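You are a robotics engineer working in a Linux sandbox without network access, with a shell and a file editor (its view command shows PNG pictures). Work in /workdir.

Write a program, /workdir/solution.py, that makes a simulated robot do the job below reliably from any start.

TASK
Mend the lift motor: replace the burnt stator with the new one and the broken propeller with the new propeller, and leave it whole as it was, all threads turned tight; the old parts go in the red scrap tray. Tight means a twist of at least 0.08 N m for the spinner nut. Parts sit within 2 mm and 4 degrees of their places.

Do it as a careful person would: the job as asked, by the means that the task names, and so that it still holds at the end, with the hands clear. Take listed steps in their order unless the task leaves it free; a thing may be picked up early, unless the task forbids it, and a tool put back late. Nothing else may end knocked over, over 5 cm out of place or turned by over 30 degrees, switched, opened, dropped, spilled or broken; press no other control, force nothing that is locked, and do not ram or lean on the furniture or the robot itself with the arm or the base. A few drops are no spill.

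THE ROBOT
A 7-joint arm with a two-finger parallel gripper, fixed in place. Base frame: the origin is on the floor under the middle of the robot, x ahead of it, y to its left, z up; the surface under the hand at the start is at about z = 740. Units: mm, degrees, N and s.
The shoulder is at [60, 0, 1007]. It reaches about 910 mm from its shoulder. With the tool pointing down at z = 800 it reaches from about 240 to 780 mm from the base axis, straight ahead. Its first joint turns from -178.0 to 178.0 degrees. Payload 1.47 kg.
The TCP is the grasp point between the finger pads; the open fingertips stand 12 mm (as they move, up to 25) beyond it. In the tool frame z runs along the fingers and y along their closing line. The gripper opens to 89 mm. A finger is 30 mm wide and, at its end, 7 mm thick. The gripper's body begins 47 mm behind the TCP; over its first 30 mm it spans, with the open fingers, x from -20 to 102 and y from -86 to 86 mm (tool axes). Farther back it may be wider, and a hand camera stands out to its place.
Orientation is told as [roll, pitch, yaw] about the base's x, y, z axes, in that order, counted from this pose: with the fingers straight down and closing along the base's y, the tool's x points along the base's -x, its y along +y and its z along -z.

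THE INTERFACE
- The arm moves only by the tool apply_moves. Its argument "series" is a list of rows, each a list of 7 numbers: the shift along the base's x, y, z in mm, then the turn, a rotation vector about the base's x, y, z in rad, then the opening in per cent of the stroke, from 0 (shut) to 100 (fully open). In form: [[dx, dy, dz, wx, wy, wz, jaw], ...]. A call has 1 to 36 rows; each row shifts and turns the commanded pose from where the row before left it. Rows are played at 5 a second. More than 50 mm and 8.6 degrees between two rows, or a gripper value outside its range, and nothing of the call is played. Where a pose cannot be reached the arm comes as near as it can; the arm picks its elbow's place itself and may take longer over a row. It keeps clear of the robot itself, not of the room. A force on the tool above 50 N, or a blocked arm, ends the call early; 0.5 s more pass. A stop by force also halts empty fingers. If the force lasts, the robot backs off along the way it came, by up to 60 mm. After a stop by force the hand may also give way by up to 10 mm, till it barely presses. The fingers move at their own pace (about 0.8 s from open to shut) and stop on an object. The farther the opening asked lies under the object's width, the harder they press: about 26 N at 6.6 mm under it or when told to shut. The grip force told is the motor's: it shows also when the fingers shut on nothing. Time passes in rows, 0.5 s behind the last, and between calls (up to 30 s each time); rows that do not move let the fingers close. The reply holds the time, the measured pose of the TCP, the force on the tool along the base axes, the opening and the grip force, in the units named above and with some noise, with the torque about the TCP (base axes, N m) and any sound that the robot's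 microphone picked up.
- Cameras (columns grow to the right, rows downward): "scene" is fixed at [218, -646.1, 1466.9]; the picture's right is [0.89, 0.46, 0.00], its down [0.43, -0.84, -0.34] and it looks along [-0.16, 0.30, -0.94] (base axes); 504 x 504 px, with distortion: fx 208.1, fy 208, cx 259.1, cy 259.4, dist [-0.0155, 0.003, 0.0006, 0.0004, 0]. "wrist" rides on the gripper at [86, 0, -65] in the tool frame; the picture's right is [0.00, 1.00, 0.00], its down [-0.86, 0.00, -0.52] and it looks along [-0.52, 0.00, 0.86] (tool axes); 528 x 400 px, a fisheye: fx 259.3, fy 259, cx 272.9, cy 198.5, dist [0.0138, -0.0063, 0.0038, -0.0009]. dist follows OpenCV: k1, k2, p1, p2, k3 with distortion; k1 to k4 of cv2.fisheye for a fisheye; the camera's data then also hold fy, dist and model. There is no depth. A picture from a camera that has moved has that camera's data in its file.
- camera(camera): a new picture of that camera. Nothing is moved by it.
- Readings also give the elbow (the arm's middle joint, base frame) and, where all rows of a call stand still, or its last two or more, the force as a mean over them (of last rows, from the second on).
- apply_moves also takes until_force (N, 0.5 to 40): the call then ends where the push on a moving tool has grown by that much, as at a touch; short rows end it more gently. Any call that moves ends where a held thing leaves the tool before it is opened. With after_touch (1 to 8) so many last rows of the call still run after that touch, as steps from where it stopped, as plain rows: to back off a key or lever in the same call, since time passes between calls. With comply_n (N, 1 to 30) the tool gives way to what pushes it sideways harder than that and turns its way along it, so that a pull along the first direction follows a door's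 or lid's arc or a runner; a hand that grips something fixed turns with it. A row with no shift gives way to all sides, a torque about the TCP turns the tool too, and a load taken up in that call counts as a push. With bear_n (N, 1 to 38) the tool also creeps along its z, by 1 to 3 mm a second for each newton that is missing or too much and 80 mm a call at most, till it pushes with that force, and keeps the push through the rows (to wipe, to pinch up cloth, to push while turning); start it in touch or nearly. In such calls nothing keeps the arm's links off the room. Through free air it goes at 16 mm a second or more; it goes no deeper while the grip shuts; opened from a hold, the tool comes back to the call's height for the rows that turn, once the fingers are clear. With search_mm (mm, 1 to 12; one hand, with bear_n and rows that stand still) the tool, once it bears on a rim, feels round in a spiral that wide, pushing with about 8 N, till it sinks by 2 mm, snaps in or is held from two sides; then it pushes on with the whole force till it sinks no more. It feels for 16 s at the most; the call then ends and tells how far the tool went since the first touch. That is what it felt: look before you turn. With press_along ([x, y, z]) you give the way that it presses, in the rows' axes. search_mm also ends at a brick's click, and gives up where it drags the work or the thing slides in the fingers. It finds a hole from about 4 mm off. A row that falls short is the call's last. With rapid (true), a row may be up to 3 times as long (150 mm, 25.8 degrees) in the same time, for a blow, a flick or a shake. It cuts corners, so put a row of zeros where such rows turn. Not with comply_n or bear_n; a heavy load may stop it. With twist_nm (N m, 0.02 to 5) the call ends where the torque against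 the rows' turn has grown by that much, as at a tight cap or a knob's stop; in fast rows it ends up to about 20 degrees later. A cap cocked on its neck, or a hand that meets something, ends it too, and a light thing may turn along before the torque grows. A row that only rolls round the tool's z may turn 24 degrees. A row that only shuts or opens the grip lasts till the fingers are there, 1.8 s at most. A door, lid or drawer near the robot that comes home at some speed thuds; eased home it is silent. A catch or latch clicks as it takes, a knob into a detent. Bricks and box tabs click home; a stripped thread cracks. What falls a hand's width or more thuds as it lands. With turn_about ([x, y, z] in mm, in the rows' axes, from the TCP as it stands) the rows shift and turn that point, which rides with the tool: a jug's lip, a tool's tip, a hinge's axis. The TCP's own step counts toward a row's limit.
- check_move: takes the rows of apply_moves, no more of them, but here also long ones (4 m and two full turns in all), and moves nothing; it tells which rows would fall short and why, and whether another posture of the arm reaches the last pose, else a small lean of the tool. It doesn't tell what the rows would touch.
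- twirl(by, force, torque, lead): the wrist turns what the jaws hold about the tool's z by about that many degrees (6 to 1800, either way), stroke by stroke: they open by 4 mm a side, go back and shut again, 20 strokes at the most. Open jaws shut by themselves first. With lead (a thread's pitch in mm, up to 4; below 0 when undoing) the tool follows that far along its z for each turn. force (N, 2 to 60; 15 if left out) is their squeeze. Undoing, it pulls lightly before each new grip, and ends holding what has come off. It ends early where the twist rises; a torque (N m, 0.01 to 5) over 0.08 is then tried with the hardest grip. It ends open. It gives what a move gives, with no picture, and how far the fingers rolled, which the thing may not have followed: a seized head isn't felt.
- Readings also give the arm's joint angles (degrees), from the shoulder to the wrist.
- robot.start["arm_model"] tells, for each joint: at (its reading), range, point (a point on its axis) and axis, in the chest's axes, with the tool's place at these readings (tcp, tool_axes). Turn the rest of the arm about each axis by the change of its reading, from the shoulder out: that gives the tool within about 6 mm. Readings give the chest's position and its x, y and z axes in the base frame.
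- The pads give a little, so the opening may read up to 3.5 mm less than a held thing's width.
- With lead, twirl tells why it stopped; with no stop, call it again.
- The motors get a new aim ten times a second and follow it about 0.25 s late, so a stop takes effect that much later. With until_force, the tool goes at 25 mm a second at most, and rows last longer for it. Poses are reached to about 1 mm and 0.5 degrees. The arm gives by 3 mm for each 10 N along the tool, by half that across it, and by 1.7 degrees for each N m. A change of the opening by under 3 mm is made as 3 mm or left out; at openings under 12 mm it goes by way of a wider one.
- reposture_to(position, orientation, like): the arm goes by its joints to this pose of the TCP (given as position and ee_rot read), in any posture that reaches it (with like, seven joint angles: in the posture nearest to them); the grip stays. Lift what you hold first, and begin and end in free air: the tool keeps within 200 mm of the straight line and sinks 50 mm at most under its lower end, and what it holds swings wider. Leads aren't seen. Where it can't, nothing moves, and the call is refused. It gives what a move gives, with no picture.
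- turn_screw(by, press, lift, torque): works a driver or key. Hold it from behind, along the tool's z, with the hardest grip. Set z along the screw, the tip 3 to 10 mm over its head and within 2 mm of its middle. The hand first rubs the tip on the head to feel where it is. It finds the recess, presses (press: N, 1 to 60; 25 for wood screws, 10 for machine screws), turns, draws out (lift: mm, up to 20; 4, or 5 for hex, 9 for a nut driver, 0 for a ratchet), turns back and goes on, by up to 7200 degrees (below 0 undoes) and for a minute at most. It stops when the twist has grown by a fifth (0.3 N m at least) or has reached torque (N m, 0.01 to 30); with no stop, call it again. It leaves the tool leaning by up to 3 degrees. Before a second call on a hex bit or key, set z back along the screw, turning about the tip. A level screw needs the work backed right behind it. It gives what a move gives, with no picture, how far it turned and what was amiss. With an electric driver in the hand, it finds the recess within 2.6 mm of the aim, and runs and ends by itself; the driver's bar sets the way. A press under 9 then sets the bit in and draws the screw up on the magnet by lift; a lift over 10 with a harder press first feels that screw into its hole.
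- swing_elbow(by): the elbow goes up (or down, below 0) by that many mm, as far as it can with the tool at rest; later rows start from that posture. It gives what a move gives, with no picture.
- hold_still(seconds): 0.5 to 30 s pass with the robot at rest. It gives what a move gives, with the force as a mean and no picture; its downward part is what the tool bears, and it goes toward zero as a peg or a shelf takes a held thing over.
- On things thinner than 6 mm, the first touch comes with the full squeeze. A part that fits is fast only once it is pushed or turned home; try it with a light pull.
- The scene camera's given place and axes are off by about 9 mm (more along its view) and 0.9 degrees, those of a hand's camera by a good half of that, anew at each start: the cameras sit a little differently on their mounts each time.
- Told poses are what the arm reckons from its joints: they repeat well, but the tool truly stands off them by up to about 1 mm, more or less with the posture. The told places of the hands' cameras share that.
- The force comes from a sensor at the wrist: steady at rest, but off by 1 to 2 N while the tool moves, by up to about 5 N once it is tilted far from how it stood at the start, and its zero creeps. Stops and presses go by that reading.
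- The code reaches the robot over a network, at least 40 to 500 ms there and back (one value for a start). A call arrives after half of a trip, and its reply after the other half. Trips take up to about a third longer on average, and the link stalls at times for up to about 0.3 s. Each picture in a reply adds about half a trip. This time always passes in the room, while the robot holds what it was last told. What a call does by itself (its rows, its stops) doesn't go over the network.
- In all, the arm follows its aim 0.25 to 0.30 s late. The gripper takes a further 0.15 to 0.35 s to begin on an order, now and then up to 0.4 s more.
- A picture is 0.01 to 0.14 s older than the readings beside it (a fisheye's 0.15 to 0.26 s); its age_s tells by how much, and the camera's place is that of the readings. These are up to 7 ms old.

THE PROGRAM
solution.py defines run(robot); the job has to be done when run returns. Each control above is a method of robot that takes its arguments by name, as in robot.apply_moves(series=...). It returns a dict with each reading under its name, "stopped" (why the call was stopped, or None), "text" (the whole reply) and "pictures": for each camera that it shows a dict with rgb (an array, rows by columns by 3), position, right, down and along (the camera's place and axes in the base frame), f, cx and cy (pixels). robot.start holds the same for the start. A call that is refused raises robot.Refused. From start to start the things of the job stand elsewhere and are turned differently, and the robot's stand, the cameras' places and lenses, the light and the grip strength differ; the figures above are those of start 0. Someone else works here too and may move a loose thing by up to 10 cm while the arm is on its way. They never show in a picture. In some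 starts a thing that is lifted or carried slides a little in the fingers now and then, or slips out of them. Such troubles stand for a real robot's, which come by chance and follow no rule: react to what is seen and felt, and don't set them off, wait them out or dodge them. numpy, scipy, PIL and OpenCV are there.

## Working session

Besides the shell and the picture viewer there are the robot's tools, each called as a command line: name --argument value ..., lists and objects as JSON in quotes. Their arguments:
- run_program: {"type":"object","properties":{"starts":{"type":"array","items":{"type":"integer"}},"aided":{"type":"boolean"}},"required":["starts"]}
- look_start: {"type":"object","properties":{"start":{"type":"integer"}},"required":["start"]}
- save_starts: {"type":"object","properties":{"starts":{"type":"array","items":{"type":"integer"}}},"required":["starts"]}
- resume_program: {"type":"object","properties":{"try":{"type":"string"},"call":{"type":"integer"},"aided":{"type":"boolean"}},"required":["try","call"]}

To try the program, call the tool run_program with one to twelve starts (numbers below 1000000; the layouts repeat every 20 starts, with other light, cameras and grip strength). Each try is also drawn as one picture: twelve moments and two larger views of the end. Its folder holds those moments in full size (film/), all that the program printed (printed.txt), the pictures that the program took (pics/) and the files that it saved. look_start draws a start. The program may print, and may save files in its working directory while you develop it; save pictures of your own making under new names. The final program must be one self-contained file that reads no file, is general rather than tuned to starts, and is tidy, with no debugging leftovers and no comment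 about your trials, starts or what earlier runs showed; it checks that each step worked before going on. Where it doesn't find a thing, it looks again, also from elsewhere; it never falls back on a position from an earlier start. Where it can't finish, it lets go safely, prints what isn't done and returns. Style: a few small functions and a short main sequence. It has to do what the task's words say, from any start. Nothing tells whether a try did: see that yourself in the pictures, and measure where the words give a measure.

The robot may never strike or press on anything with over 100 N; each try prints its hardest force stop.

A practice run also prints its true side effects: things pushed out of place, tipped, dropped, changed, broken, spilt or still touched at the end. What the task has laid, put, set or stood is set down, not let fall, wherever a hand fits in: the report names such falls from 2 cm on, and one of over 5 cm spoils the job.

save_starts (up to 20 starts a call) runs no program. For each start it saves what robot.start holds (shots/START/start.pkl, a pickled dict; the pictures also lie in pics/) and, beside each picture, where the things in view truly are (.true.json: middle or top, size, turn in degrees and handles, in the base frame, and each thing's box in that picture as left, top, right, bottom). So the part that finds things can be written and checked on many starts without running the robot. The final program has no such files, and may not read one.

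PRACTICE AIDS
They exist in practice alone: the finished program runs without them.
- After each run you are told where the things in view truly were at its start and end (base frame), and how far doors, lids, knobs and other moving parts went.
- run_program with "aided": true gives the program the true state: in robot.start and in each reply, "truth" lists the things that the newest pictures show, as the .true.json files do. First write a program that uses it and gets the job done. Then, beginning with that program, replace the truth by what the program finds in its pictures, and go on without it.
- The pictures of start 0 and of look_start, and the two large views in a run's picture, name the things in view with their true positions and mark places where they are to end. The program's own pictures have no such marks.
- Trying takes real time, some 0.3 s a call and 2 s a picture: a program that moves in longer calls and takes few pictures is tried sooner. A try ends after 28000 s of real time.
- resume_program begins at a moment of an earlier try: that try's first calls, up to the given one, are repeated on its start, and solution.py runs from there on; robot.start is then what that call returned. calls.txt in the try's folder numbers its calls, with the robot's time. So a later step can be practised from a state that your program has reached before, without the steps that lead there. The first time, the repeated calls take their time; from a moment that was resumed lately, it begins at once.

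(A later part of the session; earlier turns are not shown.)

```bash
cd /workdir; sed -n 830,1240p solution.py
```

```text
        spot, yaw = part.spot(), self.best_grasp(part).pose[5]
        aside = yaw + np.copysign(70, bearing(spot) + 180 - yaw)
        views = [self.look_from(spot, way) for way in (aside, yaw)]
        supports = self.supports(part, spot) or [BLOCK]
        propped = apart(self.obstacles(part), spot).min() < part.width / 2 + 10
        if part.blades:
            match = max(fit_propeller(views, part, [(spot, supports)]), key=lambda match: match.score)
        else:
            match = settle(views, part, spot, supports, propped)
        last = pinpoint(views[1:], part, match.spot, [(match.support, match.tilt)], 2, 0.4)
        part.note(last)
        part.heading = match.heading if part.blades else heading_of(views[1], part, part.foot)
        return match.score > 0.35 and (last.score > 0.35 or bool(part.blades))

    def check_place(self, part, foot, within, view):
        """Makes sure by sight that a part stands upright at a place."""
        match = pinpoint([view], part, foot, [(foot[2], UPRIGHT)], within + 8)
        if match.score < 0.28 or apart(match.spot, foot) > within:
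            raise Setback(f'the {part.name} is not where it should be')

    def sight_motor(self):
        """Looks at the motor's top part, and follows it if the block has been shifted or the propeller turned."""
        stack = [part for part in (self.base, *self.parts) if part.fitted]
        top = max(stack[1:] or stack, key=lambda part: part.seat + part.face)
        view = self.look_from(top.spot(), self.yaw + 270)
        match = pinpoint([view], top, self.axis, [(top.foot[2], UPRIGHT)], 14)
        if match.score > (0.55 if top is self.base else 0.45) and apart(match.spot, self.axis) > 1.3:
            self.axis = match.spot
        for part in stack:
            part.foot = self.at(0, 0, part.foot[2])
            part.heading = heading_of(view, part, part.foot)

    def find_tray(self):
        """Notes where the scrap tray stands; gives the view of it."""
        for u, height in ((-20, 870), (-40, 960)):
            view = self.look_from(self.at(u, -205, height), self.yaw + 270)
            yaws = self.tray_yaw + np.arange(-40, 41, 2)
            share, *place = find_patches(view, self.tray, 280, 2.5, yaws, [(RED, TRAY_SIZE)])
            if share > 0.35:
                self.tray, self.tray_yaw = place
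                return view
        raise Setback('the scrap tray is not in sight')

    # ---- taking and putting

    def holds(self, part):
        return abs(self.arm.now['finger_gap'] - part.width) < 4

    def check_grip(self, part):
        if not self.holds(part):
            raise Setback(f'the {part.name} is not in the fingers')

    def note_grip(self, part, pose):
        """Works out how a part sits in the hand that shut on it at a pose."""
        hand = attitude(pose).inv()
        x, _, z = hand.apply(tipped(part.tilt)[:, 2])
        upright = direction([z, -x])
        pitch = np.clip(upright, *PITCH_RANGE) if upright > -45 else 0
        foot = hand.apply(part.foot - pose[:3]) * [1, 0, 1]
        self.grip = Grip(foot, part.length + 2 * abs(foot[0]), pitch, abs(upright - pitch), part.heading - pose[5])
        self.held, part.fitted = part, False

    def grasp(self, part, grasp):
        """Feels down round a part, shuts the fingers and draws it up a little."""
        arm, pose = self.arm, grasp.pose
        arm.gap = part.width + np.clip(6 + 2 * grasp.room, 7, 14)
        self.travel(pose)
        part.fitted = False
        if arm.feel(pose, 4, 5):
            if arm.pose[2] - pose[2] > (8 if part.lying else 2 if abs(grasp.shift) > 20 else part.face - part.hold - 3):
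                raise Setback(f'the fingers met something over the {part.name}')
            arm.move(raised(arm.pose, 0.7))
        arm.trim(pose)
        before = arm.pose
        arm.play(arm.jaws(0))
        self.check_grip(part)
        if arm.feel(raised(arm.pose, 8), 12 if part is self.bell else 6, 2):
            raise Setback(f'the {part.name} does not come up')
        self.note_grip(part, before)

    def stroke(self, part, heading, points):
        """The best way to push a part in some direction with the shut fingers: its merit, first and last pose."""
        own, way = part.outline(), turn(heading)[:, 0]
        middle = (part.foot + part.spot()) / 2
        middle[2] = part.foot[2] - part.sag(np.linalg.norm(part.tilt)) + (13 if part.lying else 1.5)
        gain = np.mean([min(apart(points, middle + far * way).min(), 45) for far in (12, 24, 36)])
        aside, strokes = 55 * turn(part.heading)[:, 0] if part.blades else 7 * turn(heading)[:, 1], []
        for aim in middle + np.outer([0, 1, -1, 1.4], aside):
            ahead, beside, _ = ((own - aim) @ turn(heading)).T
            start = aim + way * (ahead[abs(beside) < 16].min() - 19)
            for yaw in heading + np.array([90, -90, 0, 180]):
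                poses = [hand_pose(start + far * way, yaw) for far in (0, 25, 50)]
                if abs(wrap(yaw - bearing(start))) > 20:
                    space = min(room(pose, points, -14) for pose in poses)
                    strokes.append((gain + 20 * min(space, 2), poses[0], poses[-1]))
        return max(strokes, key=lambda stroke: stroke[0])

    def nudge(self, part, attempt):
        """Pushes a part that the fingers cannot get round toward open ground, another way at each attempt."""
        arm, points = self.arm, self.obstacles(part)
        strokes = [self.stroke(part, self.yaw + angle, points) for angle in range(0, 360, 30)]
        _, start, end = sorted(strokes, key=lambda stroke: -stroke[0])[attempt]
        arm.gap = 0
        self.travel(start)
        if arm.feel(start):
            arm.move(raised(arm.pose, 1.5))
        end[2] = start[2] = arm.pose[2]
        arm.feel(end, 4, 4)
        back = arm.pose + 0.08 * (start - end)
        arm.move(back, raised(back, 50), step=20)
        if self.in_tray(part.foot, part.length):
            self.find_tray()
        self.sight_motor()

    def turn_propeller(self, by):
        """Turns the propeller on the motor by its hub, or half a turn more or less if the wrist needs that."""
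        arm, propeller = self.arm, self.mounted_propeller()
        pose, arm.gap = self.best_grasp(propeller).pose, propeller.width + 14
        roll = 180 + bearing(pose) - pose[5]
        by = min((angle for angle in (by, by - 180, by + 180) if abs(roll - angle) < 165), key=abs)
        self.travel(pose)
        arm.feel(pose, 4, 5)
        arm.play(arm.jaws(0) + arm.spin(by, step=12) + arm.still(2) + arm.jaws(propeller.width + 14))
        self.sight_motor()

    def uncover(self, part):
        """Turns the propeller on the motor aside if a blade keeps the hand from a part."""
        propeller = self.mounted_propeller()
        if propeller and abs(wrap(direction(part.foot - self.axis) - propeller.heading, 180)) < 40:
            if self.best_grasp(part).room < 0:
                self.turn_propeller(90)

    def lift(self):
        """Draws the held part straight up, off whatever it sits on."""
        pose = self.arm.pose
        self.arm.move(raised(pose, max(self.lowest(pose, self.obstacles()) - pose[2], 4)), step=12)
        self.check_grip(self.held)

    def pick(self, part):
        """Makes one attempt on a part: grasps it, or by turns nudges it if it is hard to get at."""
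        on_axis = apart(part.foot, self.axis) < 5
        attempt = sum(apart(spot, part.spot()) < 5 for spot in self.tried)
        if not on_axis:
            self.uncover(part)
        grasp = self.best_grasp(part)
        cramped = bool(part.blades) and part.lying or grasp.room < -3
        self.tried.append(part.spot())
        if part is self.nut and on_axis and not part.lying and part.foot[2] >= part.seat:
            self.unscrew()
        elif on_axis and not part.lying or self.is_scrapped(part) or (attempt + cramped) % 2 == 0:
            self.grasp(part, grasp)
        else:
            self.nudge(part, attempt // 2)
        if attempt > 4:
            self.misses.append(part.spot())

    def take(self, part):
        """Takes a part from the motor or from wherever it lies, by way of the table if it is held askew."""
        for _ in range(6):
            if self.held:
                self.park()
            if not part.fitted:
                self.locate(part)
            elif self.arm.popped and self.bell.fitted:
                part.foot = self.at(0, 0, max(part.foot[2], part.seat + LOOSE))
            self.pick(part)
            if self.held:
                self.misses, self.tried = [], []
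                self.lift()
                if not part.tilt.any() and abs(self.grip.foot[0]) < 4:
                    return
        raise Setback(f'the {part.name} cannot be taken upright')

    def release(self, foot, play):
        """Lets go of the held part, which rests at `foot`, and rises clear of it."""
        arm, part, pose = self.arm, self.held, self.arm.pose
        part.foot, part.tilt, part.heading = foot, UPRIGHT, pose[5] + self.grip.turn
        self.held = None
        arm.play(arm.jaws(part.width + play) + arm.rows([raised(pose, part.height + 16)], 20) + arm.still())

    def lay(self, foot, yaw, play=14):
        """Sets the held part down by touch."""
        arm, pose = self.arm, self.holding_pose(foot, yaw)
        self.travel(pose)
        self.check_grip(self.held)
        if not arm.feel(raised(pose, -10), 3, 3.5) or arm.pose[2] > pose[2] + 25:
            raise Setback(f'the {self.held.name} found no rest')
        self.release(np.array([*self.held_foot()[:2], foot[2]]), play)

    def park(self):
        """Sets the held part down on a free spot of the table."""
        self.lay(*self.free_spot())

    def present(self, part, foot, yaw):
        """Brings the held part over its place and sees that it sits in the fingers as it was taken."""
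        self.travel(self.holding_pose(foot, yaw), rest=1)
        self.check_grip(part)
        view = self.look()
        self.check_place(part, self.held_foot(), 2.5, view)
        self.grip = self.grip._replace(turn=heading_of(view, part, self.held_foot()) - self.arm.pose[5])

    def lined_up_yaw(self, part):
        """The hand's yaw at which the held part points as its place on the motor wants it."""
        yaw = self.yaw + 270
        return yaw + wrap(part.lined_up - self.grip.turn - yaw, part.repeat) if part.repeat else yaw

    def insert(self, part):
        """Lowers the held part onto the post or shaft, feeling for the hole if it catches."""
        arm, seat = self.arm, self.at(0, 0, part.seat)
        depth = self.spindle_top() - part.seat
        self.present(part, seat, self.lined_up_yaw(part))
        pose = self.holding_pose(seat, self.lined_up_yaw(part))
        arm.move(raised(pose, depth + 4), step=10)
        arm.trim(pose)
        arm.feel(raised(pose, -3), 4)
        if arm.pose[2] - pose[2] > 5:
            arm.play(arm.still(5), bear_n=8, search_mm=4, press_along=[0, 0, -1])
            arm.ease()
        if arm.pose[2] - pose[2] > 5:
            raise Setback(f'the {part.name} does not go on')

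    def snap_bell(self):
        """Presses on the top of the motor with the shut fingers till the bell snaps onto the post."""
        top = max(part.foot[2] + part.height for part in self.parts if part.fitted)
        arm, pose = self.arm, hand_pose(self.at(0, 0, top), self.yaw + 270)
        self.travel(pose)
        arm.play(arm.jaws(0))
        if not arm.feel(raised(pose, -4)):
            raise Setback('the top of the motor is not where it should be')
        home, arm.popped = arm.pose[2] < pose[2] + 1, True
        for force in (23, 30, 37):
            if arm.popped:
                arm.play(arm.still(8), bear_n=force, comply_n=1)
        arm.popped = arm.popped and not home
        arm.play([[0, 0, 25, 0, 0, 0, 0]] * 2)
        if arm.popped:
            raise Setback('the bell does not snap home')

    # ---- the nut

    def regrip_nut(self, yaw):
        """Lets go of the nut, rolls the hand back and takes hold again."""
        arm = self.arm
        arm.play(arm.jaws(30) + arm.spin(yaw - arm.pose[5]))
        pose = hand_pose(raised(self.nut.foot, self.nut.hold), yaw)
        arm.play(arm.rows([pose]) + arm.jaws(0))
        self.nut.fitted = self.holds(self.nut)
        self.check_grip(self.nut)

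    def nut_is_free(self):
        """Pulls too lightly to draw the bell off its post."""
        load = max(self.arm.now['contact_force'][2], 0)
        return not self.arm.feel(raised(self.arm.pose, 3.5 + load), 1.6 + load, 0.5)

    def unscrew(self):
        """Undoes the nut while bearing down on it, so that the bell neither rises nor turns along."""
        arm, nut = self.arm, self.nut
        yaw, rise = bearing(self.axis) + 180 - STROKE / 2, THREAD_PITCH * STROKE / 360
        arm.gap, nut.foot = 34, self.at(0, 0, nut.foot[2])
        arm.move(hand_pose(raised(nut.foot, nut.hold), arm.pose[5]), step=10)
        for _ in range(13):
            self.regrip_nut(yaw)
            arm.play(arm.still(2) + arm.spin(STROKE) + arm.still(), bear_n=4)
            end = nut.seat + THREAD_LENGTH + LOOSE * arm.popped
            nut.foot = self.at(0, 0, min(nut.foot[2] + rise, end))
            if nut.foot[2] == end:
                arm.ease()
                pose = arm.pose
                if self.nut_is_free():
                    return self.note_grip(nut, pose)
        raise Setback('the spinner nut does not come off')

    def start_nut(self):
        """Sets the held nut on the shaft and turns it till the thread has taken it."""
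        arm, nut = self.arm, self.nut
        entry, yaw = self.at(0, 0, nut.seat + THREAD_LENGTH), bearing(self.axis) + 180 + STROKE / 2
        self.present(nut, entry, yaw)
        pose = self.holding_pose(entry, yaw)
        arm.move(raised(pose, 5), step=10)
        arm.trim(pose)
        arm.feel(raised(pose, -5), 2, 1.5)
        arm.play(arm.still(2) + arm.spin(-STROKE) + arm.still(2), bear_n=3)
        arm.ease()
        if self.nut_is_free():
            raise Setback('the thread did not take the spinner nut')
        self.held, nut.fitted, nut.foot = None, True, raised(entry, -THREAD_PITCH * STROKE / 360)

    def tighten(self):
        """Runs the nut down in quick strokes; once it gets stiff, a slow one brings it to its torque."""
        arm, nut = self.arm, self.nut
        yaw, sink = bearing(self.axis) + 180 + STROKE / 2, THREAD_PITCH * STROKE / 360
        stiff = False
        for _ in range(14):
            self.regrip_nut(yaw)
            if stiff and arm.play(arm.spin(-90, step=3), twist_nm=0.2):
                break
            stiff = not stiff and arm.play(arm.spin(-STROKE, -sink) + arm.still(2), twist_nm=0.1)
            nut.foot = self.at(0, 0, max(nut.seat, nut.foot[2] - sink * (yaw - arm.pose[5]) / STROKE))
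        else:
            arm.play(arm.jaws(50))
            self.snap_bell()
            raise Setback('the spinner nut does not get tight')
        arm.play(arm.jaws(50) + arm.rows([raised(arm.pose, 35)], 20) + arm.still())
        self.check_place(nut, self.at(0, 0, nut.seat), 1.5, self.look())

    # ---- the steps

    def put_aside(self, part):
        self.take(part)
        self.park()

    def scrap(self, part):
        """Lays a part in the tray. One that has fallen in is laid down anew, if the fingers can get at it."""
        self.find_tray()
        if len(self.tried) > 2 and self.is_scrapped(part):
            return self.tried.clear()
        self.take(part)
        place, yaw = ([-8, 15, 0], 180) if part.blades else ([-55, -25, 0], 270)
        self.lay(raised(self.tray, TRAY_FLOOR - TRAY_RIM) + turn(self.tray_yaw) @ place, self.tray_yaw + yaw, 9)
        self.check_place(part, part.foot, 10, self.find_tray())
        if not self.in_tray(part.foot, -20):
            raise Setback(f'the {part.name} is not in the tray')

    def fit(self, part):
        self.take(part)
        self.insert(part)
        self.release(self.at(0, 0, part.seat), 14)
        view = self.look()
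        self.check_place(part, part.foot, 3, view)
        part.fitted, part.heading = True, heading_of(view, part, part.foot)

    def screw_on(self):
        """Screws the nut on, with the propeller pointing as the old one did."""
        if not self.nut.fitted:
            self.take(self.nut)
            askew = wrap(self.propeller.lined_up - self.propeller.heading, 180)
            if abs(askew) > 2.5:
                self.park()
                self.turn_propeller(askew)
                self.take(self.nut)
            self.start_nut()
        self.tighten()

    def recover(self):
        """After a setback: sets down what is still held, and leaves the open hand in free air."""
        arm, part = self.arm, self.held
        arm.play(arm.still(2))
        if part and self.holds(part):
            self.lift()
            self.park()
        else:
            if part:
                part.foot, part.tilt, self.held = np.array([*arm.pose[:2], BOARD]), UPRIGHT, None
            arm.play(arm.jaws(max(arm.gap, arm.now['finger_gap'] + 10)) + arm.rows([raised(arm.pose, 40)], 20))
        if self.base.fitted:
            self.sight_motor()

    def attempt(self, step, *args):
        """Runs a step once; tells whether it worked."""
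        try:
            step(*args)
            return True
        except (Setback, self.arm.robot.Refused) as setback:
            print('Setback:', setback)
            return False

    def persist(self, step, *args):
        """Tries a step till it works; tells whether it did."""
        for _ in range(TRIES):
            if self.attempt(step, *args):
                return True
            any(self.attempt(self.recover) for _ in range(3))
        return False

    def withdraw(self):
        """Sets down on the spot what is still held, and lifts the hand clear."""
        arm = self.arm
        if self.held:
            arm.feel(raised(arm.pose, TABLE - arm.pose[2]))
            arm.play(arm.jaws(self.held.width + 14))
        arm.move(raised(arm.pose, 80))


def run(robot):
    job = Job(robot)
    steps = [
        ('find the motor', job.find_motor),
        ('take off the spinner nut', job.put_aside, job.nut),
        ('take off the collar', job.put_aside, job.collar),
        ('scrap the broken propeller', job.scrap, job.broken),
        ('take off the bell', job.put_aside, job.bell),
        ('scrap the burnt stator', job.scrap, job.burnt),
        ('fit the new stator', job.fit, job.stator),
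        ('fit the bell', job.fit, job.bell),
        ('snap the bell home', job.snap_bell),
        ('fit the new propeller', job.fit, job.propeller),
        ('fit the collar', job.fit, job.collar),
        ('screw the spinner nut tight', job.screw_on),
    ]
    while steps and job.persist(*steps[0][1:]):
        steps.pop(0)
    job.attempt(job.withdraw)
    print('Not done: ' + '; '.join(step[0] for step in steps) if steps else 'The motor is mended.')
```

View /workdir/runs/038_start33/film.png

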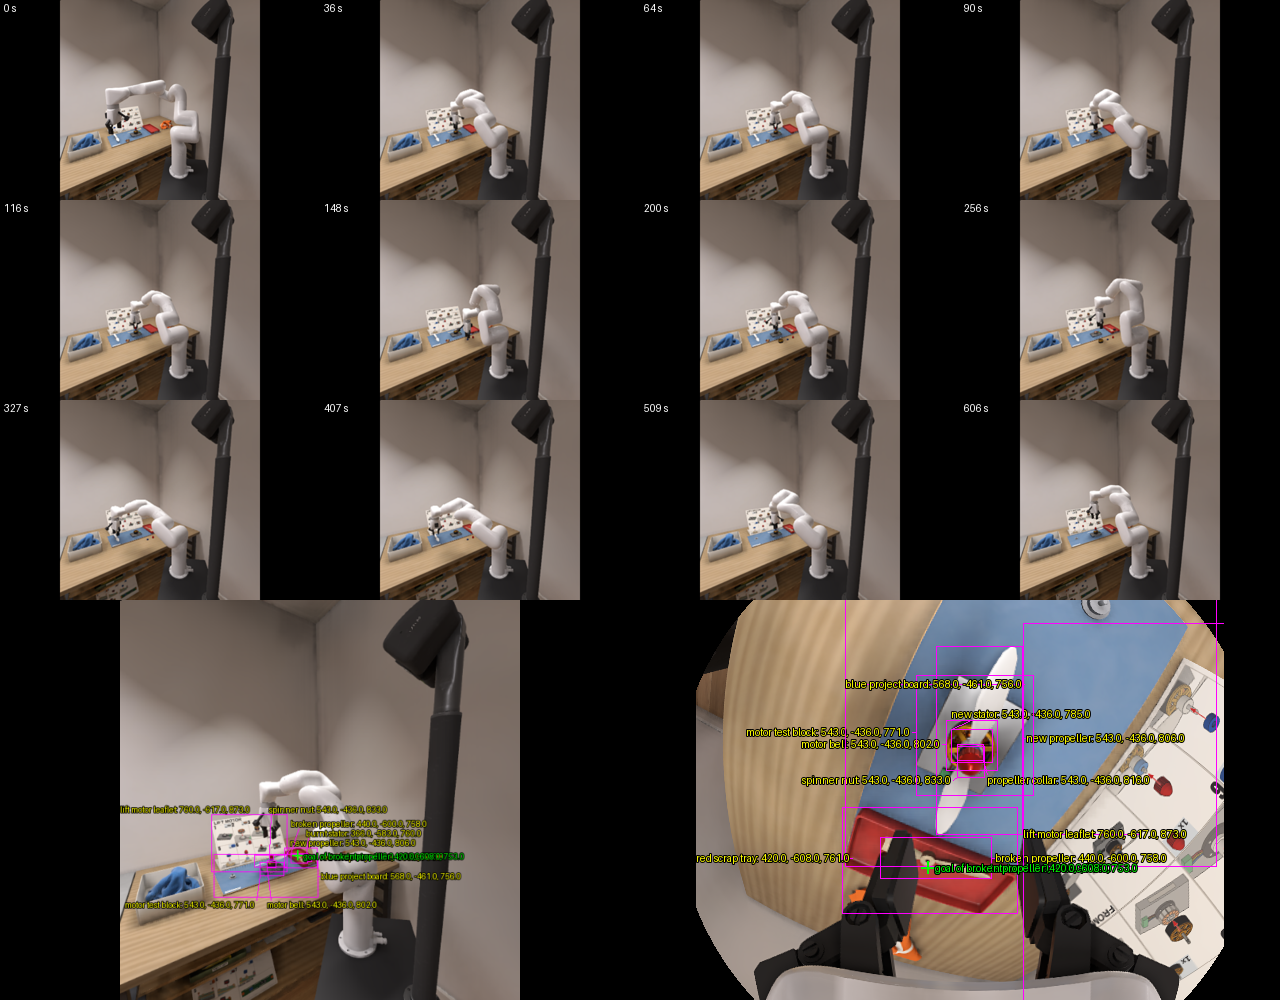

